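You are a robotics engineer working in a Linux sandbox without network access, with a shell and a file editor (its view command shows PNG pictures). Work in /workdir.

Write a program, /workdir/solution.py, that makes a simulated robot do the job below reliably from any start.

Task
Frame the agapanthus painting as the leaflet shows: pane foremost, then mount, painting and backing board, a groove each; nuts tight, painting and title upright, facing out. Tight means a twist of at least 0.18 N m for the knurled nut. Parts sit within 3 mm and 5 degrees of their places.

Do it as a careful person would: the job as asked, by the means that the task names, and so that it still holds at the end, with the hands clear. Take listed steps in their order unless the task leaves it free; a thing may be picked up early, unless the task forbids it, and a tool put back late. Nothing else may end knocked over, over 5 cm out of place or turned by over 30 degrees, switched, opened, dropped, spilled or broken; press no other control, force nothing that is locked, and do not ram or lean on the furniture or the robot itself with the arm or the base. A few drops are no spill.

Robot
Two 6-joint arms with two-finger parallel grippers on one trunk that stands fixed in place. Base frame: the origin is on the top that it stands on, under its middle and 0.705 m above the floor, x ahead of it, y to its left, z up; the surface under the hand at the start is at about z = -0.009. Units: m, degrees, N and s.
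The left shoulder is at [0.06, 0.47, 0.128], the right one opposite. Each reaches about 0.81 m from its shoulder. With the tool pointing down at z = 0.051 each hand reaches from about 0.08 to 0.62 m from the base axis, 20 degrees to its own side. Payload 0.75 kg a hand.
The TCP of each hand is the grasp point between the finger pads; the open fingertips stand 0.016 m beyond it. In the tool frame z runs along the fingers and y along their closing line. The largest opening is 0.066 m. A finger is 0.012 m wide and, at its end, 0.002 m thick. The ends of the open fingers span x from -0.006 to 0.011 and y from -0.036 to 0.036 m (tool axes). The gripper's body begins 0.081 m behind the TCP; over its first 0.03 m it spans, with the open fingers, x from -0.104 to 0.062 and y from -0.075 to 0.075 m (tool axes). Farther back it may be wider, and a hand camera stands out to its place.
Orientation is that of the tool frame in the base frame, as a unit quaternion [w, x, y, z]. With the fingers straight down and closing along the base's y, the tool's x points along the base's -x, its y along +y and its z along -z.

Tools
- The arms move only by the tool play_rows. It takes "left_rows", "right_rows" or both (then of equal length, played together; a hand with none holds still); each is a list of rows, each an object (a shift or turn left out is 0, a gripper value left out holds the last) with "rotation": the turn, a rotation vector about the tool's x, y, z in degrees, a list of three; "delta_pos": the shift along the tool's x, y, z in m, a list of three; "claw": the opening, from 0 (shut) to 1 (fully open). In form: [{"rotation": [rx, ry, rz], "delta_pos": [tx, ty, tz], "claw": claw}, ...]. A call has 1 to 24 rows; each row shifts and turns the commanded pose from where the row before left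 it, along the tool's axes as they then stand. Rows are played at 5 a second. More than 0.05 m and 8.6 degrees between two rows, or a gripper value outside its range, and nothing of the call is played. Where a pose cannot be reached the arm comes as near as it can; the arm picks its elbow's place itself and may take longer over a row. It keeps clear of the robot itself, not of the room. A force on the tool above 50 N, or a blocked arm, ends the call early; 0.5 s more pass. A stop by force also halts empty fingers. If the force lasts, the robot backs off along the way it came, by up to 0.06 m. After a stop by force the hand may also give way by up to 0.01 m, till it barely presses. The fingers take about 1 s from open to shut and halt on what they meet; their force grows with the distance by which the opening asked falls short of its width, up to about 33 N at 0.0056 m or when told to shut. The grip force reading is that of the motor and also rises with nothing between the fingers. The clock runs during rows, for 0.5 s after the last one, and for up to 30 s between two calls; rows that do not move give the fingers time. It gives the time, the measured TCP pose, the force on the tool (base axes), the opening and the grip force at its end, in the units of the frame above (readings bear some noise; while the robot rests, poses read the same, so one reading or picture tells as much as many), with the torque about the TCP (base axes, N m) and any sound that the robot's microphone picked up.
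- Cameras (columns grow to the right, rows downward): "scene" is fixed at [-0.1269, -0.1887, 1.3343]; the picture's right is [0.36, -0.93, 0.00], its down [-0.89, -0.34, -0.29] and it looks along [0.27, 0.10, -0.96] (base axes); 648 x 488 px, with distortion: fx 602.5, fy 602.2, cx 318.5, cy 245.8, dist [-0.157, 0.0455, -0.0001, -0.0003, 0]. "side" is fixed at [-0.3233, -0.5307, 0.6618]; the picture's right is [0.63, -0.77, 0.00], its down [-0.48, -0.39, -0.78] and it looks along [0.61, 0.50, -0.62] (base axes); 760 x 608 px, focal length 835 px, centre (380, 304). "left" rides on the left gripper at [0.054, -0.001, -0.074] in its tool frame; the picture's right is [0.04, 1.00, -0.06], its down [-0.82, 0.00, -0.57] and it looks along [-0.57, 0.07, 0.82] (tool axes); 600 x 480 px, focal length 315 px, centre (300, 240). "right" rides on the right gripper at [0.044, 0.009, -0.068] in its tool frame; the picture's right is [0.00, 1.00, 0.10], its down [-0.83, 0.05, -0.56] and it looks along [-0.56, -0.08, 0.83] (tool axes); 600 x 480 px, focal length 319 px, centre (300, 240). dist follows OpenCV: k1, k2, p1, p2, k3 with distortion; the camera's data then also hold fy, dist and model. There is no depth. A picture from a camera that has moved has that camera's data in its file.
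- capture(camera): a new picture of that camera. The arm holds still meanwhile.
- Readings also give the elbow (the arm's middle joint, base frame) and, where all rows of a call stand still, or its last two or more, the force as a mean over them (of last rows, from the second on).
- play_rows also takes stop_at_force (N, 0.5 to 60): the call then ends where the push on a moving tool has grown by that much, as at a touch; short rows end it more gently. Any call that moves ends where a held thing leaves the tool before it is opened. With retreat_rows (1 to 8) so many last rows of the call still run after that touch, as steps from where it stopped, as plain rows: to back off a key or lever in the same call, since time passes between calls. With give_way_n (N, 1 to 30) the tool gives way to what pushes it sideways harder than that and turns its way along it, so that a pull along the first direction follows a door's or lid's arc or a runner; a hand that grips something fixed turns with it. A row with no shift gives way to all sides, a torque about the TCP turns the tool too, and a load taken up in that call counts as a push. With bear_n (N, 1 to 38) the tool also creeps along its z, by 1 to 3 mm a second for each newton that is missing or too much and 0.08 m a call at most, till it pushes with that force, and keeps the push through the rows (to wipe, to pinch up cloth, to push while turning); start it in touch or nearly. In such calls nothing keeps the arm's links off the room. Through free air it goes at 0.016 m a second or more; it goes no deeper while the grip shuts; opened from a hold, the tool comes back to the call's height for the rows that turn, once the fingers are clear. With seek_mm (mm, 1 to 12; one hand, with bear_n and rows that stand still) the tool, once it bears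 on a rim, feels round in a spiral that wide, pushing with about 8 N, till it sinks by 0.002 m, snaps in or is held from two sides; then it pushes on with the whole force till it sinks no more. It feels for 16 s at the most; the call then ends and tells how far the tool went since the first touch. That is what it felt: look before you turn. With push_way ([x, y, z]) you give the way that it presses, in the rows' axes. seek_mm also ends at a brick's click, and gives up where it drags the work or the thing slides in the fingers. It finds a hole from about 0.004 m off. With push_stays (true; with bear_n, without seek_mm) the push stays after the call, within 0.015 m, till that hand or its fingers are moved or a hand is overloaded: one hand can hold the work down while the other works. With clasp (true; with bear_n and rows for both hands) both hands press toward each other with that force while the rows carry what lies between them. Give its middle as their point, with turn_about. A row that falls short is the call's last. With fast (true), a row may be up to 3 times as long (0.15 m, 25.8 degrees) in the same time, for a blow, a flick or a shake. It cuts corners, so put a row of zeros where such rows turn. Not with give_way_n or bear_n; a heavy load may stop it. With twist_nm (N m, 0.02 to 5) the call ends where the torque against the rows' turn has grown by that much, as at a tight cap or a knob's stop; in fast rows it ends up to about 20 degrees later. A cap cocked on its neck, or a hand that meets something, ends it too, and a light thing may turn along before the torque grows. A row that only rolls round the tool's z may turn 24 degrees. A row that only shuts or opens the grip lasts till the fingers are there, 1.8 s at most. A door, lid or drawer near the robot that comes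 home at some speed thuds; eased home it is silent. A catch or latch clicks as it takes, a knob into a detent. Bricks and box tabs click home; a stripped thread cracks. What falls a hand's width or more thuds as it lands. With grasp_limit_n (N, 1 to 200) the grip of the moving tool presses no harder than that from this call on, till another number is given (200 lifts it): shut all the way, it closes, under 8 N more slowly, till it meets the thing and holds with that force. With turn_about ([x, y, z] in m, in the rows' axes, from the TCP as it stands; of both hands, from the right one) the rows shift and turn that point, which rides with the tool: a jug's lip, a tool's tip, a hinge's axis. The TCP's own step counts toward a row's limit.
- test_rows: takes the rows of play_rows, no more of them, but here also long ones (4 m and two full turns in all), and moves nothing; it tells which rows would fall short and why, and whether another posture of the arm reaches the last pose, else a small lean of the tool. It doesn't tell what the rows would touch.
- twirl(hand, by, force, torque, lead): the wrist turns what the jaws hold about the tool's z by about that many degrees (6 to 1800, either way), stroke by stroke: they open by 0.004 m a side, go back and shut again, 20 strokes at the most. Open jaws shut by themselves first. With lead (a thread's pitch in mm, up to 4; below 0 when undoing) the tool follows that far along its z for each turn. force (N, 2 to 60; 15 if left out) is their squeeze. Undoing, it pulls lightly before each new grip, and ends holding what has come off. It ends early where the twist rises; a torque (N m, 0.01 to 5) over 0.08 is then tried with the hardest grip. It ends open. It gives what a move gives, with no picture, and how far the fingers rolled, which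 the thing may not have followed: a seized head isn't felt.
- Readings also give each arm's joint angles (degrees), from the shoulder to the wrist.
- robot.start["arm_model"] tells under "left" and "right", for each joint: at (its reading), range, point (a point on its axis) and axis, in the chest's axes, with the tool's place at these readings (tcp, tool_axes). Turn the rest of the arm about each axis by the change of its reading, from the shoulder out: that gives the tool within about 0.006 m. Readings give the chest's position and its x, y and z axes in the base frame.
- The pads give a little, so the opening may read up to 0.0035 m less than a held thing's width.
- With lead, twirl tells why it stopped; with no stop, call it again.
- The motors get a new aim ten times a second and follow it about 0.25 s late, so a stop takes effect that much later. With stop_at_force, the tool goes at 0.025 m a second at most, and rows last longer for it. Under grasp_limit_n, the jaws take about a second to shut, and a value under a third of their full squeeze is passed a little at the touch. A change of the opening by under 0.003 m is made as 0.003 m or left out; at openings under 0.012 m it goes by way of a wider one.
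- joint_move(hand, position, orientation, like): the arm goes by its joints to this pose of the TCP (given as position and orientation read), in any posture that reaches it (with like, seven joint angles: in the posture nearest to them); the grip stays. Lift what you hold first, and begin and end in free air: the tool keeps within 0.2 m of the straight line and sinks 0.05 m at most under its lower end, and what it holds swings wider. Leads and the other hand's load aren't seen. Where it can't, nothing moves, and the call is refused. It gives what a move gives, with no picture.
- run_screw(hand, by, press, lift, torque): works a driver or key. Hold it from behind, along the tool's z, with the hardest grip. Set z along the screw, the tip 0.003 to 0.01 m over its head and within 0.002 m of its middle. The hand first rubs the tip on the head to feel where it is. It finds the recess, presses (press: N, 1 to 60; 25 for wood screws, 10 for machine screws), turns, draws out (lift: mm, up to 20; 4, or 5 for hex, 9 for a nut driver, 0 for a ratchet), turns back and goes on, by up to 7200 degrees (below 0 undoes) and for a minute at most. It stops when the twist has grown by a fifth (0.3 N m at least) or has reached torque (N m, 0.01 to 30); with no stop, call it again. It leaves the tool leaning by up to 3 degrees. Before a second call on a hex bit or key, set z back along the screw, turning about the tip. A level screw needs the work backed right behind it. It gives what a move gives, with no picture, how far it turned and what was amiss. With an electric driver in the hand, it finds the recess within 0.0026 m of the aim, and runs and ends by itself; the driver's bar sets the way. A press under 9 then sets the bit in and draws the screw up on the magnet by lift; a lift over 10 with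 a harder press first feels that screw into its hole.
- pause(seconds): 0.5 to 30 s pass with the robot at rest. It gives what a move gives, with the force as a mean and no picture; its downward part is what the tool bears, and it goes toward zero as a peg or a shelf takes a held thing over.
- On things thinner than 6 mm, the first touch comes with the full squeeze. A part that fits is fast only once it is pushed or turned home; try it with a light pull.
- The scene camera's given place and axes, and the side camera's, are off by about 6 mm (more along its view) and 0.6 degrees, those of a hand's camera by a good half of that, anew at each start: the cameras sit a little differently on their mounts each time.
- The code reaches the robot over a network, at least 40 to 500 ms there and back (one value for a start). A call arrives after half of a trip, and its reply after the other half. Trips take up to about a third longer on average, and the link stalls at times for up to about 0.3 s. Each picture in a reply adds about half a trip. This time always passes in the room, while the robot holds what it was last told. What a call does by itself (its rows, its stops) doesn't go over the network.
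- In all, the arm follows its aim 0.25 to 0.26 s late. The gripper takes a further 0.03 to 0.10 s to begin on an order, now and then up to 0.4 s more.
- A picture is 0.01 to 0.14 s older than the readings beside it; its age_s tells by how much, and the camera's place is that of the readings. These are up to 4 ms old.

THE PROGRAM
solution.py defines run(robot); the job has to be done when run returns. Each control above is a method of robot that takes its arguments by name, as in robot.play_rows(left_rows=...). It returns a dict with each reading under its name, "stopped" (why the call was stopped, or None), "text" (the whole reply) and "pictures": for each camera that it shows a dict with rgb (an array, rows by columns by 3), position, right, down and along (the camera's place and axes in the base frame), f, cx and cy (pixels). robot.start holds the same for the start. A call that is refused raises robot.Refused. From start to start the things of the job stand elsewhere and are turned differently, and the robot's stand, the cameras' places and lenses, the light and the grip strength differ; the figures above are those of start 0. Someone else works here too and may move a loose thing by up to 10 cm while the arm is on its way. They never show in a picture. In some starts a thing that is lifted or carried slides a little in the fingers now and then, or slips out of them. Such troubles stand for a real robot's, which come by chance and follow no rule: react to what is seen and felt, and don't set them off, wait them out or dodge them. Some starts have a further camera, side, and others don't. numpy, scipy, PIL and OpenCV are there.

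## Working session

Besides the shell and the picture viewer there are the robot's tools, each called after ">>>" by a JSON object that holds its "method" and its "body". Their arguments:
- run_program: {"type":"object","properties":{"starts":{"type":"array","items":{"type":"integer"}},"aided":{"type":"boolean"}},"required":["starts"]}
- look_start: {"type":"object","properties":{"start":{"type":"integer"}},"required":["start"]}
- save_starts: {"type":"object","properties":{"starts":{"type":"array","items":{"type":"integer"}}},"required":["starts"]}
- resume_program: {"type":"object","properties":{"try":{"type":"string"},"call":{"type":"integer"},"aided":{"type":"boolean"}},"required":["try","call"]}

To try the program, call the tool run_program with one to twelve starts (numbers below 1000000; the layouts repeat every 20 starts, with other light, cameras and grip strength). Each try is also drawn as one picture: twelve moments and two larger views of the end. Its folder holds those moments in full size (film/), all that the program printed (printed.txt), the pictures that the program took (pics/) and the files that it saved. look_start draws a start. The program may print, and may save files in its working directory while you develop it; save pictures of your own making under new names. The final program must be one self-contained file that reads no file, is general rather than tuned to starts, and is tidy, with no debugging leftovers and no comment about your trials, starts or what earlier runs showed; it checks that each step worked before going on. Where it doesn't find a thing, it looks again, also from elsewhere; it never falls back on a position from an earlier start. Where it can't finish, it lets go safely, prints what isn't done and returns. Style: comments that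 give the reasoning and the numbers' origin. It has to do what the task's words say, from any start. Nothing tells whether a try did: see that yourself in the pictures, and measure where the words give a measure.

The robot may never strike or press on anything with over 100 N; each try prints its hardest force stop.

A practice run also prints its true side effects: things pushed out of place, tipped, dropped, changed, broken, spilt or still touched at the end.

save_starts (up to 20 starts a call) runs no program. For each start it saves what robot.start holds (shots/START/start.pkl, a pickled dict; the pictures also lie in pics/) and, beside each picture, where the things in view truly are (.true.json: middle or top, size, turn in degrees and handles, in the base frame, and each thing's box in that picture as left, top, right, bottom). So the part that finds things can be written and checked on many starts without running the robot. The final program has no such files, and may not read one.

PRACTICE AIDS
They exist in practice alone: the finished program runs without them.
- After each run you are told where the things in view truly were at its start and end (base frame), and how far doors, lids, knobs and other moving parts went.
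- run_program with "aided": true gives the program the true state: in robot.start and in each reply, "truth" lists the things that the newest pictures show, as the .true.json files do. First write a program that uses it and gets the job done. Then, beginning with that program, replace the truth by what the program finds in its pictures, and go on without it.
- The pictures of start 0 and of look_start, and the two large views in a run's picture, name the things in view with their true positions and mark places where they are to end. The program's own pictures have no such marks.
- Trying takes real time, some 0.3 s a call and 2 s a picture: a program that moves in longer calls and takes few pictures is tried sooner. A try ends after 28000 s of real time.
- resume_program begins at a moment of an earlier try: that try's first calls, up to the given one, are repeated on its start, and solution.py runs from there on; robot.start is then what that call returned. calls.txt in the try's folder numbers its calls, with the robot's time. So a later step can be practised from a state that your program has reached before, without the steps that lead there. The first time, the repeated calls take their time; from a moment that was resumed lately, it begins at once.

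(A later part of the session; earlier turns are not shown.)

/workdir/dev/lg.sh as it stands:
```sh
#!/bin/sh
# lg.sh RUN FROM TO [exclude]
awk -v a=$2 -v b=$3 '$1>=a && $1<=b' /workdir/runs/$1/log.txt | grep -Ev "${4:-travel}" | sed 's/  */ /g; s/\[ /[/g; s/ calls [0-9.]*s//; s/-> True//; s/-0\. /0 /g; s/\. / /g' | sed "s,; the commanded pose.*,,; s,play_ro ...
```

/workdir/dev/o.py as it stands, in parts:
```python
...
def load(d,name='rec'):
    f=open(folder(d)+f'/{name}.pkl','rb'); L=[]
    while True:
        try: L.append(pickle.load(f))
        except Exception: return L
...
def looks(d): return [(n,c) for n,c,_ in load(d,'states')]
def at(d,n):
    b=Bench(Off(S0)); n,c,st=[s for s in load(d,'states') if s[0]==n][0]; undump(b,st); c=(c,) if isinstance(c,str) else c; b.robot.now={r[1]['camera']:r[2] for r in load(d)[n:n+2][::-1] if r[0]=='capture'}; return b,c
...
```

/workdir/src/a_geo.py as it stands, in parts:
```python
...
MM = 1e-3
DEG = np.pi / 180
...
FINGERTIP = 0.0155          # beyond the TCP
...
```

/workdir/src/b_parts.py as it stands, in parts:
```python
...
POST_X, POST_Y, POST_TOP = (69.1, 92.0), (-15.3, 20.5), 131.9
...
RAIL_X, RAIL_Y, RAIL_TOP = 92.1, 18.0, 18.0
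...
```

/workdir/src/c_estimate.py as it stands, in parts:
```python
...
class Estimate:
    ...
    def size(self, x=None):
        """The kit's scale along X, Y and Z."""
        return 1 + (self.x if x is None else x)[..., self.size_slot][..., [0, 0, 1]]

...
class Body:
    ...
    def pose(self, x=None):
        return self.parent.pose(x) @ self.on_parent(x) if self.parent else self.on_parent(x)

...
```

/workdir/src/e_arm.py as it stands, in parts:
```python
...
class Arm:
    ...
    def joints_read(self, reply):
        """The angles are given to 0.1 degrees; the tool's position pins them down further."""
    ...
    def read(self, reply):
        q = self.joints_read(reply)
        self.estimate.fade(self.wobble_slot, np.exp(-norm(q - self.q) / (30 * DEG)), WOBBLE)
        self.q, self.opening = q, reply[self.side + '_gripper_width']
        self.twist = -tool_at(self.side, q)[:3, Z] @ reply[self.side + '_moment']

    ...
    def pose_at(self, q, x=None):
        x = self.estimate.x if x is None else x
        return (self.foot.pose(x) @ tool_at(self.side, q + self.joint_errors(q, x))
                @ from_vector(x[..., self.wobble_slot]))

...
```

```bash
cd /workdir && for r in 41 48 49 45; do echo "#### $r"; grep -E "=====|TROUBLE|DONE|DRAG|SOUND|STOP|PLAN|cpu" runs/027_start$r/log.txt | sed 's/  */ /g; s/ calls [0-9.]*s//' | cut -c1-150; done
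```

```text
#### 41
 26 80 ===== pane
 29 90 __init__ PLAN pane left ease 1.00 tilt 30 -> (0)
 71 155 ===== pane
 71 155 DONE pane miss 0.7
 71 155 ===== mount
 76 172 __init__ PLAN mount right ease 1.00 tilt 30 -> (0)
179 314 ===== mount
179 314 DONE mount miss 0.9
179 314 ===== painting
184 333 __init__ PLAN painting left ease 0.93 tilt 24 -> (0)
220 389 ===== painting
220 389 DONE painting miss 0.7
220 389 ===== backing board
225 406 __init__ PLAN backing board right ease 0.69 tilt 30 -> (0)
259 461 ===== backing board
259 461 DONE backing board miss 0.8
259 461 ===== rail
264 478 __init__ PLAN rail left ease 1.00 tilt 30 -> (0)
300 548 ===== rail
300 548 DONE rail miss 1.1
300 548 ===== first nut
305 566 __init__ PLAN first nut left ease 1.00 tilt 0 -> (0)
348 652 ===== first nut
546 1002 DONE first nut miss 0.3
546 1002 ===== second nut
569 1043 DRAG left (399 30 -87) to (380 29 -96) got (381 27 -95)
569 1043 ===== second nut
571 1050 __init__ PLAN second nut right ease 0.87 tilt 15 -> (0)
602 1103 ===== second nut
643 1186 take_hold -150 w 45.9 n 31 frame (377 29 -94) TROUBLE the frame is not seen where it was
645 1189 !!!!! TROUBLE the frame is not seen where it was
645 1189 ===== second nut
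671 1240 take_hold -150 w 46.4 n 31 frame (375 30 -95) TROUBLE the frame is not seen where it was
673 1244 !!!!! TROUBLE the frame is not seen where it was
673 1244 ===== second nut
677 1256 !!!!! TROUBLE the frame is not seen where it was
677 1256 ===== second nut
698 1292 take_hold -150 w 45.7 n 31 frame (387 28 -101) TROUBLE the frame is not seen where it was
700 1296 !!!!! TROUBLE the frame is not seen where it was
700 1296 ===== second nut
880 1599 DONE second nut miss 0.4
880 1599 ===== title
883 1608 __init__ PLAN title right ease 1.00 tilt 42 -> (0)
915 1649 measure [-1.1 0.1 3.8 -1.1 -0.2 4.1] d 0.58 in [ 0.2 0.7 2.7 0.7 -0.5 -0.1] TROUBLE the title cannot be made out over its place
916 1657 !!!!! TROUBLE the title cannot be made out over its place
916 1657 ===== title
920 1672 __init__ PLAN title right ease 0.27 tilt 41 -> (0)
937 1693 measure [-1. 0.6 2.1 -1. 0.5 1.3] d 0.60 in [ 0. -0. 0.1 0. -0. -0. ] TROUBLE the title cannot be made out over its place
938 1701 !!!!! TROUBLE the title cannot be made out over its place
938 1701 ===== title
942 1716 __init__ PLAN title right ease 0.24 tilt 41 -> (0)
993 1781 measure [-0.1 0.4 2.3 -0.1 0.6 1.1] d 0.61 in [ 0.5 1.7 -2.3 3.5 -0.6 -0.7] TROUBLE the title cannot be made out over its place
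994 1788 !!!!! TROUBLE the title cannot be made out over its place
994 1788 ===== title
998 1802 __init__ PLAN title right ease 0.82 tilt 38 -> (0)
1032 1846 !!!!! TROUBLE the title sticks on its way down
1032 1846 ===== title
1036 1860 __init__ PLAN title right ease 0.80 tilt 37 -> (0)
1058 1889 measure [0.5 0.3 1.2 0.4 0. 0.7] d 0.54 in [ 0. -1.3 -0.7 -1.9 0.1 -0. ] TROUBLE the title cannot be made out over its place
1059 1897 !!!!! TROUBLE the title cannot be made out over its place
1059 1897 ===== title
1063 1913 __init__ PLAN title right ease 0.93 tilt 39 -> (0)
1067 1931 STOP play_rows stopped in row 7 (right hand): the held thing left the tool; the commanded pose is now the measured one
1067 1931 travel r [ 68 32 82 -43 52 -87] TROUBLE the right arm was stopped on its way: stopped in row 7 (right hand): the held thing left the tool; t
1067 1931 !!!!! TROUBLE the right arm was stopped on its way: stopped in row 7 (right hand): the held thing left the tool; the commanded pose is now t
1067 1931 ===== title
1072 1946 __init__ PLAN title right ease 0.93 tilt 39 -> (0)
1077 1965 measure [ 34.5 -390.1 9.5 -77.4 -387.6 7.9] d 2.42 in None TROUBLE the fingers stood 0.0 mm apart, which is not the width of the title
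1078 1966 !!!!! TROUBLE the fingers stood 0.0 mm apart, which is not the width of the title
1078 1966 ===== title
1087 1992 !!!!! TROUBLE the title is neither in its stand nor in the frame
1087 1992 ===== title
1097 2023 !!!!! TROUBLE the title is neither in its stand nor in the frame
1097 2023 ===== title
1107 2055 !!!!! TROUBLE the title is neither in its stand nor in the frame
1111 2075 cpu 156
#### 48
 27 80 ===== pane
 30 90 __init__ PLAN pane right ease 1.00 tilt 30 -> (0)
 65 149 ===== pane
 65 149 DONE pane miss 1.6
 65 149 ===== mount
 70 166 __init__ PLAN mount right ease 1.00 tilt 30 -> (0)
112 242 !!!!! TROUBLE the mount sticks on its way down
112 242 ===== mount
117 257 __init__ PLAN mount right ease 1.00 tilt 30 -> (0)
144 302 ===== mount
144 302 DONE mount miss 1.2
144 302 ===== painting
149 318 __init__ PLAN painting left ease 0.97 tilt -18 -> (0)
184 380 ===== painting
184 380 DONE painting miss 0.6
184 380 ===== backing board
188 397 __init__ PLAN backing board right ease 0.68 tilt 24 -> (0)
233 476 !!!!! TROUBLE the backing board sticks on its way down
233 476 ===== backing board
238 493 __init__ PLAN backing board right ease 0.47 tilt 24 -> (0)
268 545 !!!!! TROUBLE the backing board sticks on its way down
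268 545 ===== backing board
273 561 __init__ PLAN backing board right ease 0.47 tilt 24 -> (0)
306 617 !!!!! TROUBLE the backing board sticks on its way down
306 617 ===== backing board
311 633 __init__ PLAN backing board right ease 0.47 tilt 24 -> (0)
344 690 !!!!! TROUBLE the backing board sticks on its way down
344 690 ===== backing board
349 706 __init__ PLAN backing board right ease 0.49 tilt 25 -> (0)
378 756 !!!!! TROUBLE the backing board sticks on its way down
378 756 ===== backing board
383 772 __init__ PLAN backing board right ease 0.47 tilt 25 -> (0)
408 817 !!!!! TROUBLE the backing board sticks on its way down
408 817 ===== backing board
413 833 __init__ PLAN backing board right ease 0.49 tilt 25 -> (0)
445 884 ===== backing board
445 884 DONE backing board miss 1.2
445 884 ===== rail
450 902 __init__ PLAN rail right ease 0.94 tilt 6 -> (0)
487 964 ===== rail
487 964 DONE rail miss 0.5
487 964 ===== first nut
492 983 __init__ PLAN first nut right ease 1.00 tilt 15 -> (0)
548 1089 ===== first nut
676 1345 DONE first nut miss 2.2
676 1345 ===== second nut
679 1355 __init__ PLAN second nut right ease 1.00 tilt 15 -> (0)
717 1430 ===== second nut
865 1716 DONE second nut miss 0.2
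865 1716 ===== title
887 1778 DRAG right (310 -51 111) to (255 -74 102) got (256 -75 100)
887 1778 ===== title
889 1784 __init__ PLAN title right ease 0.63 tilt -42 -> (0)
991 1964 ===== title
991 1964 DONE title miss 2.3
996 1987 cpu 141
#### 49
 31 100 ===== pane
 35 114 __init__ PLAN pane left ease 1.00 tilt 30 -> (0)
 70 177 ===== pane
 70 177 DONE pane miss 1.1
 70 177 ===== mount
 75 196 __init__ PLAN mount right ease 1.00 tilt 30 -> (0)
114 267 ===== mount
114 267 DONE mount miss 0.9
114 267 ===== painting
119 287 __init__ PLAN painting left ease 0.90 tilt 24 -> (0)
163 362 ===== painting
163 362 DONE painting miss 0.4
163 362 ===== backing board
168 380 __init__ PLAN backing board right ease 0.75 tilt 24 -> (0)
218 463 ===== backing board
218 463 DONE backing board miss 1.1
218 463 ===== rail
223 484 __init__ PLAN rail left ease 1.00 tilt 30 -> (0)
256 543 ===== rail
256 543 DONE rail miss 0.6
256 543 ===== first nut
261 561 __init__ PLAN first nut right ease 1.00 tilt 0 -> (0)
267 579 take w 45.6 TROUBLE the first nut is not seen where it was
267 579 !!!!! TROUBLE the first nut is not seen where it was
267 579 ===== first nut
276 604 __init__ PLAN first nut right ease 1.00 tilt 0 -> (0)
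311 676 ===== first nut
518 1078 DONE first nut miss 0.1
518 1078 ===== second nut
521 1090 __init__ PLAN second nut left ease 1.00 tilt 0 -> (0)
557 1167 ===== second nut
753 1554 DONE second nut miss 0.3
753 1554 ===== title
756 1563 __init__ PLAN title right ease 0.90 tilt 39 -> (0)
791 1626 ===== title
791 1626 DONE title miss 1.1
796 1649 cpu 82
#### 45
 31 99 ===== pane
 34 110 __init__ PLAN pane right ease 1.00 tilt 30 -> (0)
 77 179 !!!!! TROUBLE the pane sticks on its way down
 77 179 ===== pane
 83 200 __init__ PLAN pane right ease 1.00 tilt 30 -> (0)
118 261 ===== pane
118 261 DONE pane miss 1.3
118 261 ===== mount
123 280 __init__ PLAN mount right ease 1.00 tilt 30 -> (0)
160 341 !!!!! TROUBLE the mount sticks on its way down
160 341 ===== mount
166 362 __init__ PLAN mount right ease 0.67 tilt 30 -> (0)
211 432 !!!!! TROUBLE the mount sticks on its way down
211 432 ===== mount
217 453 __init__ PLAN mount right ease 1.00 tilt 27 -> (0)
286 576 STOP play_rows stopped in row 3 (right hand): the force on the tool passed its limit at 50 N (the readings are from after the stop); the comma
286 576 settle r [-1.7 3.5 7.6 2.5 1. -0. ] TROUBLE the right arm was stopped while aiming: stopped in row 3 (right hand): the force on the tool passe
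287 579 !!!!! TROUBLE the right arm was stopped while aiming: stopped in row 3 (right hand): the force on the tool passed its limit at 50 N (the readi
287 579 ===== mount
293 596 __init__ PLAN mount right ease 1.00 tilt -15 -> (0)
317 672 measure [ 0.4 -0.5 39.3 -0.1 -0.8 51.1] d 2.60 in [ 0. 0.1 -0.1 0. -0. 0. ] TROUBLE the mount cannot be made out over its place
318 674 !!!!! TROUBLE the mount cannot be made out over its place
318 674 ===== mount
324 695 __init__ PLAN mount right ease 1.00 tilt -15 -> (0)
344 748 measure [-2. -0.1 36. -2.4 0.1 47.2] d 2.76 in [-0. -0.1 0. 0. -0. 0. ] TROUBLE the mount cannot be made out over its place
345 750 !!!!! TROUBLE the mount cannot be made out over its place
345 750 ===== mount
351 771 __init__ PLAN mount right ease 1.00 tilt -14 -> (0)
371 825 measure [ 1.1 0.9 39.9 0.6 1.6 51.8] d 2.93 in [ 0. 0. 0. 0. -0. 0.] TROUBLE the mount cannot be made out over its place
372 826 !!!!! TROUBLE the mount cannot be made out over its place
372 826 ===== mount
378 847 __init__ PLAN mount right ease 1.00 tilt -14 -> (0)
388 877 STOP play_rows stopped in row 13 (right hand): the held thing left the tool; the commanded pose is now the measured one
388 877 settle r [-19.6 -0.4 4.2 -1.6 7.8 -1.9] TROUBLE the right arm was stopped while aiming: stopped in row 13 (right hand): the held thing left th
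389 879 !!!!! TROUBLE the right arm was stopped while aiming: stopped in row 13 (right hand): the held thing left the tool; the commanded pose is now 
389 879 ===== mount
396 901 __init__ PLAN mount right ease 1.00 tilt -31 -> (0)
403 928 measure [ 30. 175.6 -57. -140.5 303. 19.6] d 2.87 in None TROUBLE the fingers stood 0.0 mm apart, which is not the width of the mount
404 931 !!!!! TROUBLE the fingers stood 0.0 mm apart, which is not the width of the mount
404 931 ===== mount
418 982 !!!!! TROUBLE the mount is neither in its stand nor in the frame
418 982 ===== mount
431 1028 !!!!! TROUBLE the mount is neither in its stand nor in the frame
433 1039 cpu 95
```

```bash
cd /workdir && cat dev/tn.py dev/o.py dev/g.py dev/ed.py dev/t_rest.py; ls runs/027_start41 | grep -v '^o' | head -50
```

```text
exec(open('/workdir/dev/o.py').read())
L=load(sys.argv[1]+'*'); last=None
for i,(n,kw,o) in enumerate(L):
    if int(sys.argv[2])<=i<=int(sys.argv[3]) and n=='capture':
        s=' '.join('%s %s %.0f/%d'%(t['name'][:4],np.round(np.array(t['centre'])/MM).astype(int),t['yaw'],t['tilt']) for t in o['truth'] if any(k in t['name'] for k in sys.argv[4:]) and ('nut' not in t['name'] or t['centre'][2]>.05))
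        if s!=last: print(i,s)
        last=s
"""offline: at(run,n) -> bench in the state before look n, with robot giving that picture"""
import pickle,glob,sys,time,os,json,functools
os.chdir('/tmp')
exec(''.join(open(f).read() for f in sorted(glob.glob('/workdir/src/[a-z]_*.py'))))
_h=open('/workdir/dev/hook.py').read(); exec(_h[_h.index('def overlay'):_h.index('_look=')])
os.chdir('/workdir')
np.set_printoptions(precision=2,suppress=True,linewidth=200); cv2.setNumThreads(1)
def folder(d): return sorted(glob.glob(f'/workdir/runs/{d}'))[-1]
@functools.lru_cache(2)
def load(d,name='rec'):
    f=open(folder(d)+f'/{name}.pkl','rb'); L=[]
    while True:
        try: L.append(pickle.load(f))
        except Exception: return L
class Off:
    class Refused(Exception): pass
    def __init__(s,start): s.start=s.now=start
    def capture(s,camera): return s.now.get(camera,s.now)
S0=pickle.load(open('/workdir/shots/0/start.pkl','rb'))
def looks(d): return [(n,c) for n,c,_ in load(d,'states')]
def at(d,n):
    b=Bench(Off(S0)); n,c,st=[s for s in load(d,'states') if s[0]==n][0]; undump(b,st); c=(c,) if isinstance(c,str) else c; b.robot.now={r[1]['camera']:r[2] for r in load(d)[n:n+2][::-1] if r[0]=='capture'}; return b,c
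def grid(ims,cols,out='/workdir/v/m.png'):
    h=max(i.shape[0] for i in ims); w=max(i.shape[1] for i in ims)
    ims=[np.pad(i,((0,h-i.shape[0]),(0,w-i.shape[1]),(0,0))) for i in ims]
    while len(ims)%cols: ims.append(ims[0]*0)
    cv2.imwrite(out,np.vstack([np.hstack(ims[i:i+cols]) for i in range(0,len(ims),cols)]))
def fits(p): return ' '.join('%s %d'%(short(t),q*99) for t,q in p.fits.items() if q is not None)
def mmdeg(T): return to_vector(T)/spread(1,1)
import sys,cv2,numpy as np
cols=int(sys.argv[1]); w=int(sys.argv[2]); ims=[]
for a in sys.argv[3:]:
    f,*c=a.split(':'); im=cv2.imread(f)
    if c: x,y,W,H=map(int,c[0].split(',')); im=im[y:y+H,x:x+W]
    im=cv2.resize(im,(w,w*im.shape[0]//im.shape[1]),interpolation=cv2.INTER_AREA if w<im.shape[1] else cv2.INTER_CUBIC); cv2.putText(im,f[-22:],(5,16),0,.5,(0,0,255),1); ims.append(im)
h=max(i.shape[0] for i in ims); ims=[np.pad(i,((0,h-i.shape[0]),(0,0),(0,0))) for i in ims]
while len(ims)%cols: ims.append(ims[0]*0)
cv2.imwrite('/workdir/v/m.png',np.vstack([np.hstack(ims[i:i+cols]) for i in range(0,len(ims),cols)]))
def sub(path,old,new,n=1):
    path='/workdir/'+path; s=open(path).read(); assert s.count(old)==n,(path,s.count(old),old[:60]); open(path,'w').write(s.replace(old,new))
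def span(path,a,b,new):
    """replace from the start of a up to the start of b"""
    path='/workdir/'+path; s=open(path).read(); assert s.count(a)==1,(s.count(a),a); i=s.index(a); j=s.index(b,i+1) if b else len(s); open(path,'w').write(s[:i]+new+s[j:])

def run(robot):
    j=resumed(robot,'016_start34',255); b=j.bench; b.stand_in(b.things['title'],b.things['holder'],0,HOLDER_FLOOR)
    try:
        for nut,end in j.nuts_and_studs(): j.fit(nut,end)
        j.fit(b.things['title']); j.leave()
    except Exception: print(traceback.format_exc()[-600:])
calls.txt
ck1032.pkl
ck1059.pkl
ck1067.pkl
ck1078.pkl
ck1087.pkl
ck1097.pkl
ck179.pkl
ck220.pkl
ck259.pkl
ck26.pkl
ck300.pkl
ck348.pkl
ck546.pkl
ck569.pkl
ck602.pkl
ck645.pkl
ck673.pkl
ck677.pkl
ck700.pkl
ck71.pkl
ck880.pkl
ck916.pkl
ck938.pkl
ck994.pkl
film
film.png
log.txt
pics
printed.txt
rec.pkl
solution.py
states.pkl
```

```bash
cd /workdir && sh dev/lg.sh 027_start41 602 720 'travel|settle' | cut -c1-150; OMP_NUM_THREADS=1 python3 dev/tn.py 027_start41 540 880 frame | head -30
```

```text
602 1103 look lr fram 90 rrck 97 lrck 94 hold 84 rail 91 seco 95 titl 99 firs 84
602 1103 release [-0.3 -0.1 2.3 0 0.1 0 ] (4)
602 1103 ===== second nut
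607 1120 look s fram 83 lrck 79 rrck 83 hold 99 moun 33 rail 91 seco 99 firs 99
610 1128 look r fram 81 rrck 93 lrck 91 moun 31 rail 77 pain 99 seco 94 pane 99
612 1133 look r fram 86 rrck 82 hold 87 rail 86 seco 99
613 1135 twist -89:-0.05 0:-0.01 1:0.07 30:0.05 -150:0.01 -150:0.02
616 1138 look r fram 92 rrck 88 hold 86 rail 89 seco 96 titl 99
623 1149 take_hold -150 w 21.6 n 31 frame (381 28 -95) (10)
626 1157 twist -50:0.04 50:0.06 150:0.07
629 1164 look r fram 93 rrck 87 hold 82 rail 89 seco 99 titl 99
639 1178 take_hold -150 w 21.8 n 31 frame (382 25 -94) (13)
640 1181 twist -51:0.16
643 1186 look r fram 31 rrck 87 hold 86 rail 12 seco 40 titl 99
643 1186 take_hold -150 w 45.9 n 31 frame (377 29 -94) TROUBLE the frame is not seen where it was
643 1186 twist -154:-0.19
645 1189 !!!!! TROUBLE the frame is not seen where it was
645 1189 ===== second nut
649 1202 look s fram 83 lrck 79 rrck 83 hold 99 moun 33 rail 87 firs 88 seco 99
652 1210 look r fram 79 rrck 95 lrck 91 moun 29 rail 74 pain 99 seco 99 pane 99
654 1214 look r fram 87 rrck 88 hold 96 rail 91 seco 99
655 1217 twist -154:0.00 1:0.05 30:0.07 -150:-0.04 -150:0.03
658 1220 look r fram 90 rrck 86 hold 85 rail 89 seco 99 titl 99
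667 1232 take_hold -150 w 20.2 n 31 frame (382 24 -93) (12)
668 1235 twist -51:0.19
671 1240 look r fram 27 rrck 85 hold 81 rail 10 seco 81 titl 99
671 1240 take_hold -150 w 46.4 n 31 frame (375 30 -95) TROUBLE the frame is not seen where it was
671 1240 twist -154:-0.16
673 1244 !!!!! TROUBLE the frame is not seen where it was
673 1244 ===== second nut
677 1256 look s fram 34 lrck 81 rrck 83 hold 99 moun 39 rail 38 firs 60 seco 69
677 1256 !!!!! TROUBLE the frame is not seen where it was
677 1256 ===== second nut
678 1256 look s fram 79 lrck 81 rrck 83 hold 99 rail 78 moun 46 seco 94 firs 93
681 1265 look r fram 72 rrck 96 lrck 89 moun 49 rail 75 seco 94 pane 99
683 1269 look r fram 94 rrck 89 hold 85 rail 96 seco 99
684 1272 twist -154:0.02 1:0.06 30:-0.00 -150:-0.04 -150:-0.04
687 1274 look r fram 99 rrck 89 hold 87 rail 95 seco 99 titl 99
694 1284 take_hold -150 w 20.6 n 31 frame (392 23 -100) (10)
695 1287 twist -50:0.19
698 1292 look r fram 33 rrck 80 hold 82 rail 5 seco 55 titl 99
698 1292 take_hold -150 w 45.7 n 31 frame (387 28 -101) TROUBLE the frame is not seen where it was
698 1292 twist -154:-0.18
700 1296 !!!!! TROUBLE the frame is not seen where it was
700 1296 ===== second nut
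704 1308 look s fram 75 lrck 83 rrck 83 hold 99 rail 78 moun 37 firs 99 seco 99
707 1316 look r fram 76 rrck 93 lrck 92 moun 51 rail 77 seco 88
709 1320 look r fram 93 rrck 88 hold 90 rail 96 seco 89
710 1323 twist -154:0.00 1:0.05 30:0.03 -150:0.00 -150:0.02
713 1325 look r fram 99 rrck 86 hold 80 rail 99 seco 99 titl 99
544 stan [398  31  85] -87/0
569 stan [380  29  85] -95/0
629 stan [381  26  85] -94/0
643 stan [367  26  91] -94/9
649 stan [382  25  85] -94/0
671 stan [377  26  90] -101/9
677 stan [392  24  85] -101/0
698 stan [377  25  90] -101/9
704 stan [391  21  85] -101/0
727 stan [393  15  85] -99/0
740 stan [393  14  85] -99/0
753 stan [394  13  85] -98/0
782 stan [396   9  85] -97/0
819 stan [401   6  85] -94/0
854 stan [412  -1  85] -87/0
878 stan [412  -2  85] -88/0
```

```bash
cd /workdir && python3 dev/g.py 2 700 runs/027_start41/o634.jpg runs/027_start41/o643.jpg runs/027_start41/o671.jpg runs/027_start41/o698.jpg 2>&1 | tail -1; ls runs/027_start41 | grep -E '^o6[0-9][0-9]' | tr '\n' ' '
```

```text
AttributeError: 'NoneType' object has no attribute 'shape'
o602.jpg o607.jpg o610.jpg o612.jpg o616.jpg o629.jpg o643.jpg o649.jpg o652.jpg o654.jpg o658.jpg o671.jpg o677.jpg o678.jpg o681.jpg o683.jpg o687.jpg o698.jpg 
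```

```bash
cd /workdir && python3 dev/g.py 2 700 runs/027_start41/o629.jpg runs/027_start41/o643.jpg runs/027_start41/o658.jpg runs/027_start41/o698.jpg; cat > /tmp/a.py <<'E'
exec(open('/workdir/dev/o.py').read())
L=load('027_start41')
b,c=at('027_start41',629); print(b.estimate.size(), b.frame.at(0,0,POST_TOP+RAIL_TOP)[2,3]+FINGERTIP)
a=b.arms['right']
for i in range(612,700):
    n,kw,o=L[i]
    if n=='capture': print(i,'cap',[(t['name'][:6],np.round(np.array(t['centre'])/MM,1),t['yaw'],t['tilt']) for t in o['truth'] if 'nut' in t['name'] and t['centre'][1]<0.0]); continue
    q=a.joints_read(o); p=a.pose_at(q)
    print(i,n[:5],np.round(p[:3,3]/MM,1),np.round(q[5]/DEG),'w',o['right_gripper_width'],'F',o['right_ft_force'],'M',o['right_moment'][2])
    if i>646: break
E
OMP_NUM_THREADS=1 python3 /tmp/a.py
```

```text
[0.97 0.97 1.11] 0.17714846257592354
612 cap [('knurle', array([376., -52., 179.]), 88.0, 0)]
613 play_ [378.8 -52.1 179.9] -150.0 w 0.0462 F [14.8, 19.4, 6.8] M 0.03
614 play_ [378.8 -52.1 179.9] -150.0 w 0.0462 F [15.2, 20.0, 6.1] M 0.03
615 play_ [379.6 -52.9 179.5] -155.0 w 0.0462 F [10.7, 12.3, 6.1] M -0.06
616 cap [('knurle', array([376., -52., 179.]), 88.0, 0)]
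617 play_ [377.8 -52.8 179.4] -154.0 w 0.0462 F [15.0, 18.8, 5.9] M 0.06
618 play_ [377.3 -52.7 179. ] -153.0 w 0.0462 F [3.3, 4.4, -3.2] M 0.01
619 play_ [376.9 -52.4 182.8] -153.0 w 0.0462 F [15.8, 19.1, 6.5] M 0.03
620 play_ [377.2 -53.3 179.9] -156.0 w 0.0462 F [9.9, 14.1, 5.5] M -0.03
621 play_ [377.3 -52.9 182.2] -153.0 w 0.0462 F [-6.3, -8.2, -6.4] M 0.01
622 play_ [378.1 -53.1 182.7] -150.0 w 0.0462 F [8.6, 12.0, 5.6] M 0.07
623 play_ [377.4 -52.3 182.5] -150.0 w 0.0216 F [0.9, 2.1, 0.7] M 0.03
624 play_ [378.4 -53.6 182.7] -50.0 w 0.0216 F [-5.7, -6.6, -1.6] M 0.02
625 play_ [377.5 -54.3 182.7] 50.0 w 0.0216 F [-8.9, -10.6, -6.6] M 0.06
626 play_ [378.5 -55.  182. ] 150.0 w 0.0216 F [0.1, -0.4, -0.6] M 0.07
627 play_ [379.5 -55.7 181.7] 150.0 w 0.0456 F [-1.2, -1.3, -3.7] M 0.0
628 play_ [381.4 -57.3 182.4] -155.0 w 0.0456 F [-0.8, -1.7, -2.4] M -0.02
629 cap [('knurle', array([378., -55., 178.]), 152.0, 0)]
630 play_ [379.2 -55.7 180.1] -154.0 w 0.0456 F [3.7, 5.9, 0.1] M 0.02
631 play_ [379.4 -55.8 180.2] -154.0 w 0.0456 F [2.4, 3.4, -3.2] M 0.0
632 play_ [379.5 -56.  181.1] -154.0 w 0.0456 F [7.3, 10.0, -0.5] M -0.04
633 play_ [379.3 -57.  183.8] -154.0 w 0.0456 F [14.9, 18.1, 7.2] M -0.04
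634 play_ [379.4 -57.  181. ] -156.0 w 0.0456 F [5.7, 7.1, 5.3] M -0.03
635 play_ [379.4 -56.9 179.6] -156.0 w 0.0456 F [11.0, 12.8, 5.7] M -0.03
636 play_ [378.2 -56.3 179.6] -156.0 w 0.0456 F [3.6, 4.5, -2.5] M -0.03
637 play_ [379.4 -56.8 179.7] -154.0 w 0.0456 F [0.0, -1.3, -3.2] M 0.0
638 play_ [380.6 -57.1 179.6] -150.0 w 0.0456 F [10.2, 13.3, 5.4] M 0.02
639 play_ [379.7 -55.7 178.2] -150.0 w 0.0218 F [6.9, 11.0, 4.1] M -0.05
640 play_ [381.4 -57.5 178.7] -51.0 w 0.0216 F [1.6, 2.8, 2.3] M 0.15
641 play_ [381.2 -57.3 178.8] -50.0 w 0.0456 F [2.9, 3.6, 1.6] M 0.04
642 play_ [386.7 -58.7 180.2] -154.0 w 0.0459 F [6.8, 8.6, 2.7] M -0.19
643 cap [('knurle', array([349., -54., 183.]), 53.0, 9)]
644 play_ [386.7 -58.7 180.2] -154.0 w 0.0457 F [6.6, 7.3, 1.8] M -0.17
645 play_ [386.3 -58.9 204.2] -154.0 w 0.0456 F [-13.8, -17.3, -9.5] M -0.01
646 play_ [ 434.4 -389.6  309. ] -76.0 w 0.0456 F [12.3, 2.7, 8.5] M 0.07
647 play_ [ 255.8 -563.9  305.9] 1.0 w 0.0456 F [6.5, -1.4, 6.7] M 0.01
```

View /workdir/v/m.png

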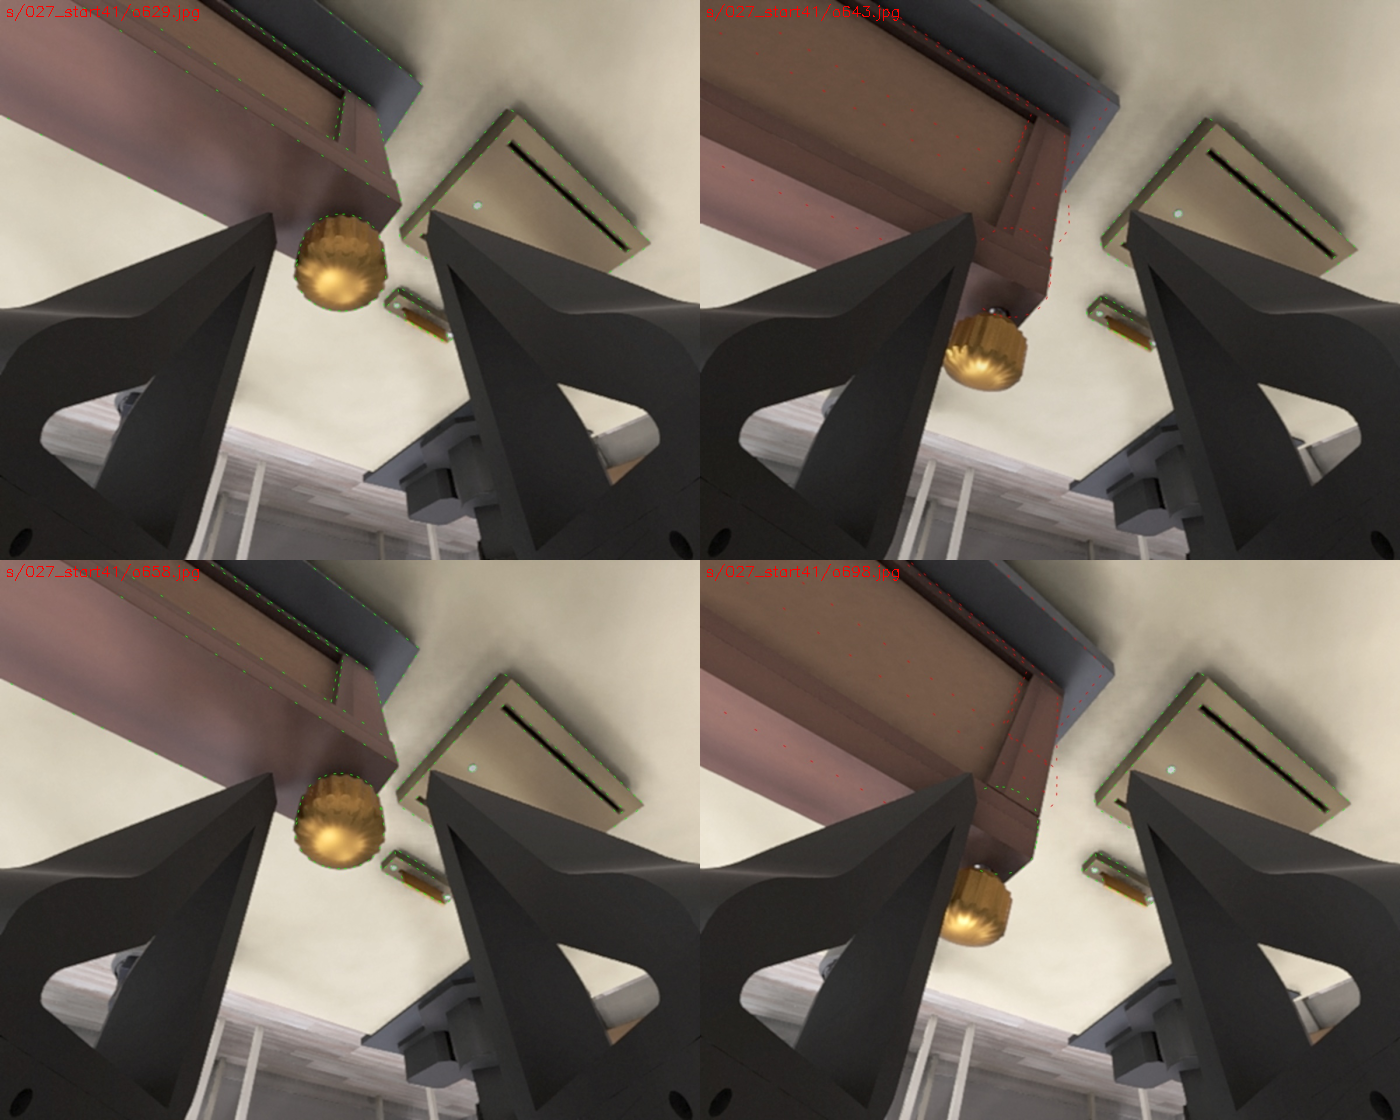

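```bash
cd /workdir && sh dev/lg.sh 027_start41 883 1067 'travel' | cut -c1-130 | sed 's/ lrck [0-9]*//; s/ rrck [0-9]*//; s/ hold [0-9]*//; s/ seco [0-9]*//; s/ firs [0-9]*//; s/ back [0-9]*//; s/ pain [0-9]*//; s/ pane [0-9]*//; s/ moun [0-9]*//; s/ rail [0-9]*//' | awk '$1<940 || ($1>995 && $1<1033)'
```

```text
883 1608 look s fram 88
883 1608 __init__ PLAN title right ease 1.00 tilt 42 (0)
886 1619 look r fram 99 titl 95
891 1627 settle r [-0.6 -1.1 0.2 1 -0.3 0 ]  (4)
892 1627 look r titl 99
898 1636 settle r [-1.2 -1.2 0.4 0.6 -0.4 0.3]  (5)
900 1640 take w 53.6 (17)
901 1640 look s fram 85
904 1644 look lr fram 72 titl 99
904 1644 measure [-2.5 0 21.1 -2.5 -1 19.4] d 0.59 in [0.3 0.7 2.8 0.8 -0.6 -0.1] (2)
905 1646 nod 10 [-0.9 -1.2 9.1 -0.9 -2.1 8.5] -> 8.838 (1)
906 1648 settle r [0 0.3 -2.1 1.3 -0.7 -0.5]  (1)
907 1649 settle r [-0.7 -0.2 1.3 1.2 -0.5 -0.3]  (1)
909 1649 look lr fram 81 titl 99
911 1649 look lr fram 81 titl 99
913 1649 look lr fram 81 titl 99
915 1649 look lr fram 81 titl 99
915 1649 measure [-1.1 0.1 3.8 -1.1 -0.2 4.1] d 0.58 in [0.2 0.7 2.7 0.7 -0.5 -0.1] TROUBLE the title cannot be made out over its 
916 1657 !!!!! TROUBLE the title cannot be made out over its place
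916 1657 ===== title
920 1672 look s fram 86
920 1672 __init__ PLAN title right ease 0.27 tilt 41 (0)
921 1672 look s fram 88
926 1688 look lr fram 72 titl 99
926 1688 measure [-3 1 23.7 -3.1 0.8 21.7] d 0.61 in [0 0 0 0 0 -0.] (2)
927 1690 nod 10 [-1.1 1 10.3 -1.1 0.7 9.3] -> 9.813 (1)
927 1690 settle r [0.4 0.2 1.1 -0.5 0.2 -0.3]  (0)
929 1693 settle r [-0.6 0.4 -1.4 -1.4 0.6 0 ]  (2)
931 1693 look lr fram 78 titl 99
933 1693 look lr fram 76 titl 99
935 1693 look lr fram 76 titl 99
937 1693 look lr fram 75 titl 99
937 1693 measure [-1 0.6 2.1 -1 0.5 1.3] d 0.60 in [0 0 0.1 0 0 0 ] TROUBLE the title cannot be made out over its place
938 1701 !!!!! TROUBLE the title cannot be made out over its place
938 1701 ===== title
998 1802 look s fram 86
998 1802 __init__ PLAN title right ease 0.82 tilt 38 (0)
999 1802 look s fram 84
1004 1818 look lr fram 79 titl 99
1004 1818 measure [-3.4 2.3 27.7 -3.4 2.6 25.6] d 0.65 in [0 0.5 0.1 1.4 0 0 ] (2)
1005 1821 nod 10 [0.9 4.2 10.4 0.9 4.2 9.7] -> 10.050 (1)
1009 1827 settle r [0.3 0.6 0.6 -1.7 0.5 0.1]  (4)
1010 1828 settle r [-0.2 -0.1 -0.1 -1.6 0.2 0.4]  (1)
1012 1828 look lr fram 84 titl 98
1014 1828 look lr fram 84 titl 99
1016 1828 look lr fram 85 titl 99
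1018 1828 look lr fram 84 titl 99
1018 1828 measure [-0.4 0.3 2.9 -0.4 0.6 2.7] d 0.49 in [0.2 0.7 0.1 2 -0.3 -0.1] (8)
1018 1828 settle r [0.1 0.2 -0.1 -1 0 0.3]  (0)
1019 1835 nod -5 [1.5 0.4 -4.5 1.5 0.4 -4.2] -> -4.347 (1)
1020 1836 nod -9 [1.4 0.5 -4.6 1.4 0.5 -4.3] -> -4.429 (1)
1022 1836 look lr fram 89 titl 99
1022 1836 measure [1.4 0.4 -4.6 1.4 0.4 -4.3] d 0.49 in [0.2 0.6 0.1 2 -0.3 -0.1] (2)
1025 1838 look lr fram 83 titl 99
1025 1838 measure [0.4 0.4 -4.7 0.4 0.6 -4.5] d 0.50 in [0.2 0.5 0.1 1.7 -0.2 -0.1] (2)
1028 1841 look lr fram 87 titl 99
1028 1841 measure [0.3 0.9 -4.9 0.3 0.9 -4.9] d 0.51 in [0.1 0.3 0 1.3 -0.2 -0.1] (2)
1031 1843 look lr fram 90 titl 96
1031 1843 measure [0.2 1.2 -5.1 0.2 1.2 -5 ] d 0.55 in [0.1 0.2 0 0.9 -0.1 -0.1] (2)
1032 1846 !!!!! TROUBLE the title sticks on its way down
1032 1846 ===== title
```

```bash
cd /workdir && cat > /tmp/a.py <<'E'
exec(open('/workdir/dev/o.py').read())
for r in ('49','48','41'):
    L=load('027_start'+r); n,c=looks('027_start'+r)[-1]; b,c=at('027_start'+r,n)
    print(r,b.estimate.size(),'table',b.table.pose()[2,3]/MM)
    last=None
    for i,(n,kw,o) in enumerate(L):
        if n=='capture' and (i<30 or i>len(L)-30):
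            s=[(t['name'][:8],t['centre'],t['size'],t.get('top'),t['yaw'],t['tilt']) for t in o['truth'] if 'title' in t['name'] and 'hold' not in t['name'] or 'stan' in t['name']]
            if len(s)==2 and s!=last and (last is None or i>len(L)-12): print(i,s); last=s
E
OMP_NUM_THREADS=1 python3 /tmp/a.py; F='s/ lrck [0-9]*//; s/ rrck [0-9]*//; s/ hold [0-9]*//; s/ seco [0-9]*//; s/ firs [0-9]*//; s/ back [0-9]*//; s/ pain [0-9]*//; s/ pane [0-9]*//; s/ moun [0-9]*//; s/ rail [0-9]*//'; sh dev/lg.sh 027_start49 770 796 'travel' | sed "$F" | cut -c1-120;  sh dev/lg.sh 027_start48 900 996 'travel|look|settle' | sed "$F" | cut -c1-120
```

```text
49 [1.   1.   1.03] table -4.591022508732968
5 [('standing', [0.351, 0.026, 0.079], [0.221, 0.095, 0.166], None, -96.0, 0), ('title pl', [0.257, -0.21, 0.012], [0.056, 0.003, 0.025], None, -87.0, 0)]
786 [('standing', [0.332, 0.036, 0.079], [0.221, 0.095, 0.166], None, -95.0, 0), ('title pl', [0.3, 0.039, 0.023], [0.056, 0.003, 0.025], None, -95.0, 2)]
790 [('standing', [0.332, 0.036, 0.079], [0.221, 0.095, 0.166], None, -95.0, 0), ('title pl', [0.3, 0.039, 0.022], [0.056, 0.003, 0.025], None, -95.0, 0)]
48 [0.93 0.93 0.94] table -1.1658256038011394
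5 [('standing', [0.311, -0.055, 0.074], [0.205, 0.088, 0.153], None, 110.0, 0), ('title pl', [0.167, -0.308, 0.013], [0.052, 0.003, 0.023], None, -90.0, 0)]
986 [('standing', [0.256, -0.079, 0.074], [0.205, 0.088, 0.153], None, 99.0, 0), ('title pl', [0.284, -0.075, 0.023], [0.052, 0.003, 0.023], None, 99.0, 6)]
990 [('standing', [0.256, -0.079, 0.074], [0.205, 0.088, 0.153], None, 99.0, 0), ('title pl', [0.284, -0.075, 0.023], [0.052, 0.003, 0.023], None, 99.0, 7)]
41 [0.97 0.97 1.11] table -3.400365014206892
6 [('standing', [0.402, 0.023, 0.085], [0.215, 0.093, 0.179], None, -90.0, 0), ('title pl', [0.247, -0.212, 0.013], [0.055, 0.003, 0.027], None, -97.0, 0)]
1102 [('standing', [0.412, -0.002, 0.085], [0.215, 0.093, 0.179], None, -88.0, 0), ('title pl', [0.388, 0.003, 0.03], [0.055, 0.003, 0.027], None, -90.0, 34)]
772 1601 look lr fram 92 titl 97
772 1601 measure [-2 0 23.7 -2 -0.3 20.7] d 0.34 in [-0.2 1.1 1.1 -0.1 0.8 0 ] (2)
773 1604 nod 10 [-0.8 -0.6 13.2 -0.9 -0.8 11.2] -> 12.211 (1)
774 1606 settle r [0.1 -0.4 -0.3 0.5 0.5 0.2]  (1)
776 1609 settle r [0.5 -0.1 0.2 0.6 0.5 0 ]  (2)
778 1609 look lr fram 92 titl 96
778 1609 measure [-0.2 -0.3 3.5 -0.2 -0.2 2.5] d 0.30 in [-0.2 1.2 1 0.1 0.9 0 ] (2)
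778 1609 settle r [0.4 -0.3 0.1 0.8 0.6 0.1]  (0)
779 1612 nod -5 [0.6 -0.2 -1.9 0.6 0 -2.2] -> -2.025 (1)
780 1613 nod -7 [0.7 -0.2 -2 0.7 0.1 -2.2] -> -2.122 (1)
781 1615 nod 4 [-0.4 -0.2 3.4 -0.4 0.2 2.8] -> 3.085 (1)
781 1615 settle r [0.2 -0.1 0.2 1.1 0.4 0.5]  (0)
783 1615 look lr fram 90 titl 98
783 1615 measure [-0.3 -0.2 3.5 -0.3 0.3 2.7] d 0.32 in [-0.2 1.2 1 0.1 1 0 ] (2)
783 1615 settle r [0.3 0 0.2 1.2 0.5 0.5]  (0)
784 1618 nod -5 [0.6 -0.1 -4.4 0.6 0.7 -4.3] -> -4.376 (1)
785 1620 nod -9 [0.7 0 -8 0.7 0.8 -7.6] -> -7.776 (1)
787 1620 look lr fram 91 titl 99
787 1620 measure [0.7 -0.1 -8 0.7 0.7 -7.5] d 0.40 in [-0.2 1.2 1.1 0.1 1 0.1] (2)
791 1626 look lr fram 93 titl 91
791 1626 release [0 0.1 -1 -0.5 0.1 0.1] (4)
791 1626 ===== title
791 1626 DONE title miss 1.1
796 1649 cpu 82
909 1821 take w 50.7 (20)
917 1847 measure [-4.2 -3 21.2 -4.2 -2.8 19.3] d 0.39 in [-0.3 -0.4 -10.1 1.7 1.2 -0.7] (2)
918 1850 nod 10 [-8.8 -8.7 9.5 -9.1 -10.5 3.9] -> 6.709 (1)
958 1916 measure [-2.7 -0.1 6.4 -2.7 0 5.4] d 0.31 in [-0.3 -1 -9.6 1.8 1.1 -0.7] (2)
984 1956 nod -5 [-0.6 1.7 -4.2 -0.6 1.8 -4.6] -> -4.389 (1)
985 1958 nod -9 [-0.5 1.6 -7.2 -0.5 1.8 -7.4] -> -7.341 (1)
987 1958 measure [-0.6 0.8 -7.1 -0.6 1 -7.2] d 0.46 in [-0.4 -1.7 -9.3 1.8 1 -0.7] (2)
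991 1964 release [-0.5 0.2 0.6 -4.6 0 -0.1] (4)
991 1964 ===== title
991 1964 DONE title miss 2.3
996 1987 cpu 141
```

```bash
cd /workdir && cat > dev/tr.py <<'E'
"""tr.py RUN side FROM TO [names]: pose/joint/force trace"""
exec(open('/workdir/dev/o.py').read())
run,side,f,t=sys.argv[1],sys.argv[2],int(sys.argv[3]),int(sys.argv[4]); names=sys.argv[5:]
L=load(run); n=min((n for n,c in looks(run)),key=lambda n:abs(n-(f+t)/2)); b,c=at(run,n); a=b.arms[side]
np.set_printoptions(precision=1)
for i in range(f,t+1):
    n,kw,o=L[i]
    if n=='capture':
        s=[(t['name'][:6],np.round(np.array(t['centre'])/MM).astype(int).tolist(),t['yaw'],t['tilt']) for t in o.get('truth',[]) if any(k in t['name'] for k in names)]
        if s and L[i-1][0]!='capture': print(i,'cap',*s)
        continue
    q=a.joints_read(o); p=a.pose_at(q)
    print(i,' '.join(str(np.round(p[:3,3]/MM,1)).split()),' '.join(str(np.round(q/DEG,1)).split()),'w%.1f'%(o[side+'_gripper_width']/MM),'F',*np.round(o[side+'_ft_force']).astype(int),'r%d'%len(kw.get(side+'_rows',[])))
E
cat > dev/lg.sh <<'E'
#!/bin/sh
# lg.sh RUN FROM TO [exclude] [names to keep in look lines]
awk -v a=$2 -v b=$3 -v k="${5:-.}" '$1>=a && $1<=b { if ($3=="look") { s=$1" look "$4; for(i=5;i<NF;i+=2) if ($i ~ k) s=s" "$i" "$(i+1); print s } else { $2=""; print } }' /workdir/runs/$1/log.txt | grep -Ev "${4:-travel}" | sed 's/  */ /g; s/\[ /[/g; s/ calls [0-9.]*s//; s/-> True//; s/-0\. /0 /g; s/\. / /g; s/ *\] */] /g' | sed "s,; the commanded pose.*,,; s,play_rows stopped ,,; s, -> (, (,; s,-> [-0-9.]* (1),," | cut -c1-150
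E
sh dev/lg.sh 027_start48 889 918 xxx 'titl|fram|hold'; OMP_NUM_THREADS=1 python3 dev/tr.py 027_start48 right 896 935 'title pl'; ls runs/027_start48 | grep -E '^o(89|9)' | tr '\n' ' '
```

```text
889 look s fram 88 hold 99
889 __init__ PLAN title right ease 0.63 tilt -42 (0)
890 travel r [104 -21 154 -47 64 128] (1)
891 look r hold 89 fram 73 titl 99
897 settle r [0.2 -0.3 0.3 -0.2 -0.3 0.2] (5)
898 look r hold 95 fram 65 titl 99
907 settle r [-7.2 0.8 -6.9 0 -0.3 -1.4] -> False (8)
909 take w 50.7 (20)
910 look s fram 88
913 travel r [50 45 57 25 106 -143] (3)
915 travel l [-37 21 97 -61 66 84] (2)
917 look lr fram 64 hold 81 titl 94
917 measure [-4.2 -3 21.2 -4.2 -2.8 19.3] d 0.39 in [-0.3 -0.4 -10.1 1.7 1.2 -0.7] (2)
918 nod 10 [-8.8 -8.7 9.5 -9.1 -10.5 3.9] 
896 [ 161. -305.9 49.4] [104. -14.9 156.3 -49.7 58.9 133.9] w65.5 F -4 7 -2 r4
897 [ 160.4 -304.9 50.8] [104.2 -15.4 156.3 -49.7 59. 134.5] w65.5 F 2 0 -9 r3
898 cap ('title ', [167, -308, 13], -90.0, 0)
899 [ 160.4 -305.2 42.4] [104.3 -13. 156.8 -50.9 57.3 137. ] w65.5 F 0 1 6 r6
900 [ 161.7 -306.9 43.3] [104.3 -13.3 157. -51. 57.7 136.8] w65.5 F 1 2 6 r6
901 [ 161.6 -308.2 42.9] [104.7 -13.2 157.3 -51.1 57.9 137.1] w65.5 F 0 2 5 r6
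902 [ 161.4 -302.8 41.1] [103.9 -12.4 156.7 -51.6 56.7 136.8] w65.5 F -1 -5 2 r6
903 [ 162.8 -306.8 41.9] [104.1 -13.1 157.4 -51.7 57.1 136.5] w65.5 F 0 3 4 r6
904 [ 162.1 -302.6 40.4] [104.1 -12.1 156.9 -52.3 56.5 137.1] w65.5 F 1 -7 1 r6
905 [ 161.6 -306.7 39.5] [104.1 -12.2 157.2 -51.4 56.8 136.3] w65.5 F 0 8 -4 r5
906 [ 162.5 -298.7 41.2] [103.5 -12. 156.4 -52.5 56.2 136.7] w65.5 F -1 -6 3 r6
907 [ 161.2 -303.8 39.1] [103.9 -12. 156.8 -51.5 56.4 136.2] w65.5 F -3 8 -2 r6
908 [ 160.6 -303.6 38.9] [104. -12. 156.8 -51.4 56.3 136.1] w50.7 F 1 6 0 r3
909 [ 161.1 -291.9 111.4] [104.2 -25.5 149.3 -46.6 70.5 119.8] w50.7 F 1 1 -8 r9
910 cap ('title ', [167, -294, 86], -88.0, 1)
911 [ 233.9 -141.8 237.7] [ 75.2 -0.3 91.2 -24.8 87.7 -26.2] w50.7 F -2 -9 -7 r24
912 [346.2 -81.5 208.3] [ 51.3 29.8 50.9 6. 103.7 -137.1] w50.7 F 1 2 4 r24
913 [295.5 -72.1 76.4] [ 50.3 46. 56. 23.5 107.8 -140.9] w50.7 F -2 -1 2 r10
914 [295.6 -72.1 76.4] [ 50.3 46. 56. 23.5 107.8 -140.9] w50.7 F -1 -1 2 r0
915 [295.6 -72.1 76.4] [ 50.3 46. 56. 23.5 107.8 -140.9] w50.7 F -1 -1 1 r0
916 cap ('title ', [289, -78, 51], 99.0, 3)
918 [301.9 -73.5 62.8] [ 50.4 47.9 54.6 21.4 107.6 -137.7] w50.7 F -9 -12 1 r4
919 [301.3 -60. 81.4] [ 50.7 43.1 58.1 22.7 101.6 -141.4] w50.7 F 13 15 -2 r8
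920 [291.1 -72.2 57.5] [ 50.8 44.6 61.5 22.5 101.7 -142.6] w50.7 F 2 2 2 r6
921 [299.5 -53.7 91.9] [ 51.2 42.7 56.5 23. 102.2 -142.5] w50.7 F 1 1 -6 r4
922 [291.5 -73.5 57.2] [ 51.1 44.6 61.2 21.4 102. -143. ] w50.7 F 1 1 2 r7
923 [301.3 -58.6 87.2] [ 50.5 43.2 57.1 23.5 102.6 -143.4] w50.7 F 3 3 -3 r5
924 [295.4 -74.1 61.3] [ 50.5 44.6 60.6 22. 102.6 -143.8] w50.7 F -2 1 2 r6
925 [299.4 -60.4 78.1] [ 50.4 44.6 56.9 24. 103.4 -138. ] w50.7 F -8 -9 -2 r4
926 [295.6 -71.9 61.2] [ 50.5 45.5 59.3 22.5 103.5 -143. ] w50.7 F 2 4 2 r7
927 [295.6 -65.9 73. ] [ 50.5 44.8 58.1 23.8 104. -140.5] w50.7 F -1 -2 -6 r4
928 [295.9 -71.7 61.4] [ 50.5 45.7 58.7 22.4 104. -142.8] w50.7 F 2 3 3 r5
929 [295.3 -65.3 72.8] [ 50.6 45.1 57.6 23.8 104.3 -140.3] w50.7 F 2 2 -5 r4
930 [296.6 -70.8 60.2] [ 50.6 46.3 57.9 22.2 104.4 -142.6] w50.7 F 2 2 3 r5
931 [293.4 -67.6 68.2] [ 50.6 45.5 58. 23.7 104.6 -140.5] w50.7 F 10 10 -3 r4
932 [296.6 -71.6 59.6] [ 50.6 46.6 57.7 22.3 104.8 -142.3] w50.7 F -6 -8 1 r4
933 [293.5 -67.9 59.7] [ 50.6 46.9 57.5 23.7 104.8 -140.2] w50.7 F -1 -4 1 r4
934 [294.6 -73.1 60.5] [ 50.6 46.3 58.3 22.4 105. -142.6] w50.7 F 12 16 -1 r5
935 [295.2 -64.3 56.2] [ 50.6 46.7 58. 23.8 103. -140.7] w50.7 F -12 -14 0 r4
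o891.jpg o898.jpg o910.jpg o917.jpg o958.jpg o987.jpg o991.jpg 
```

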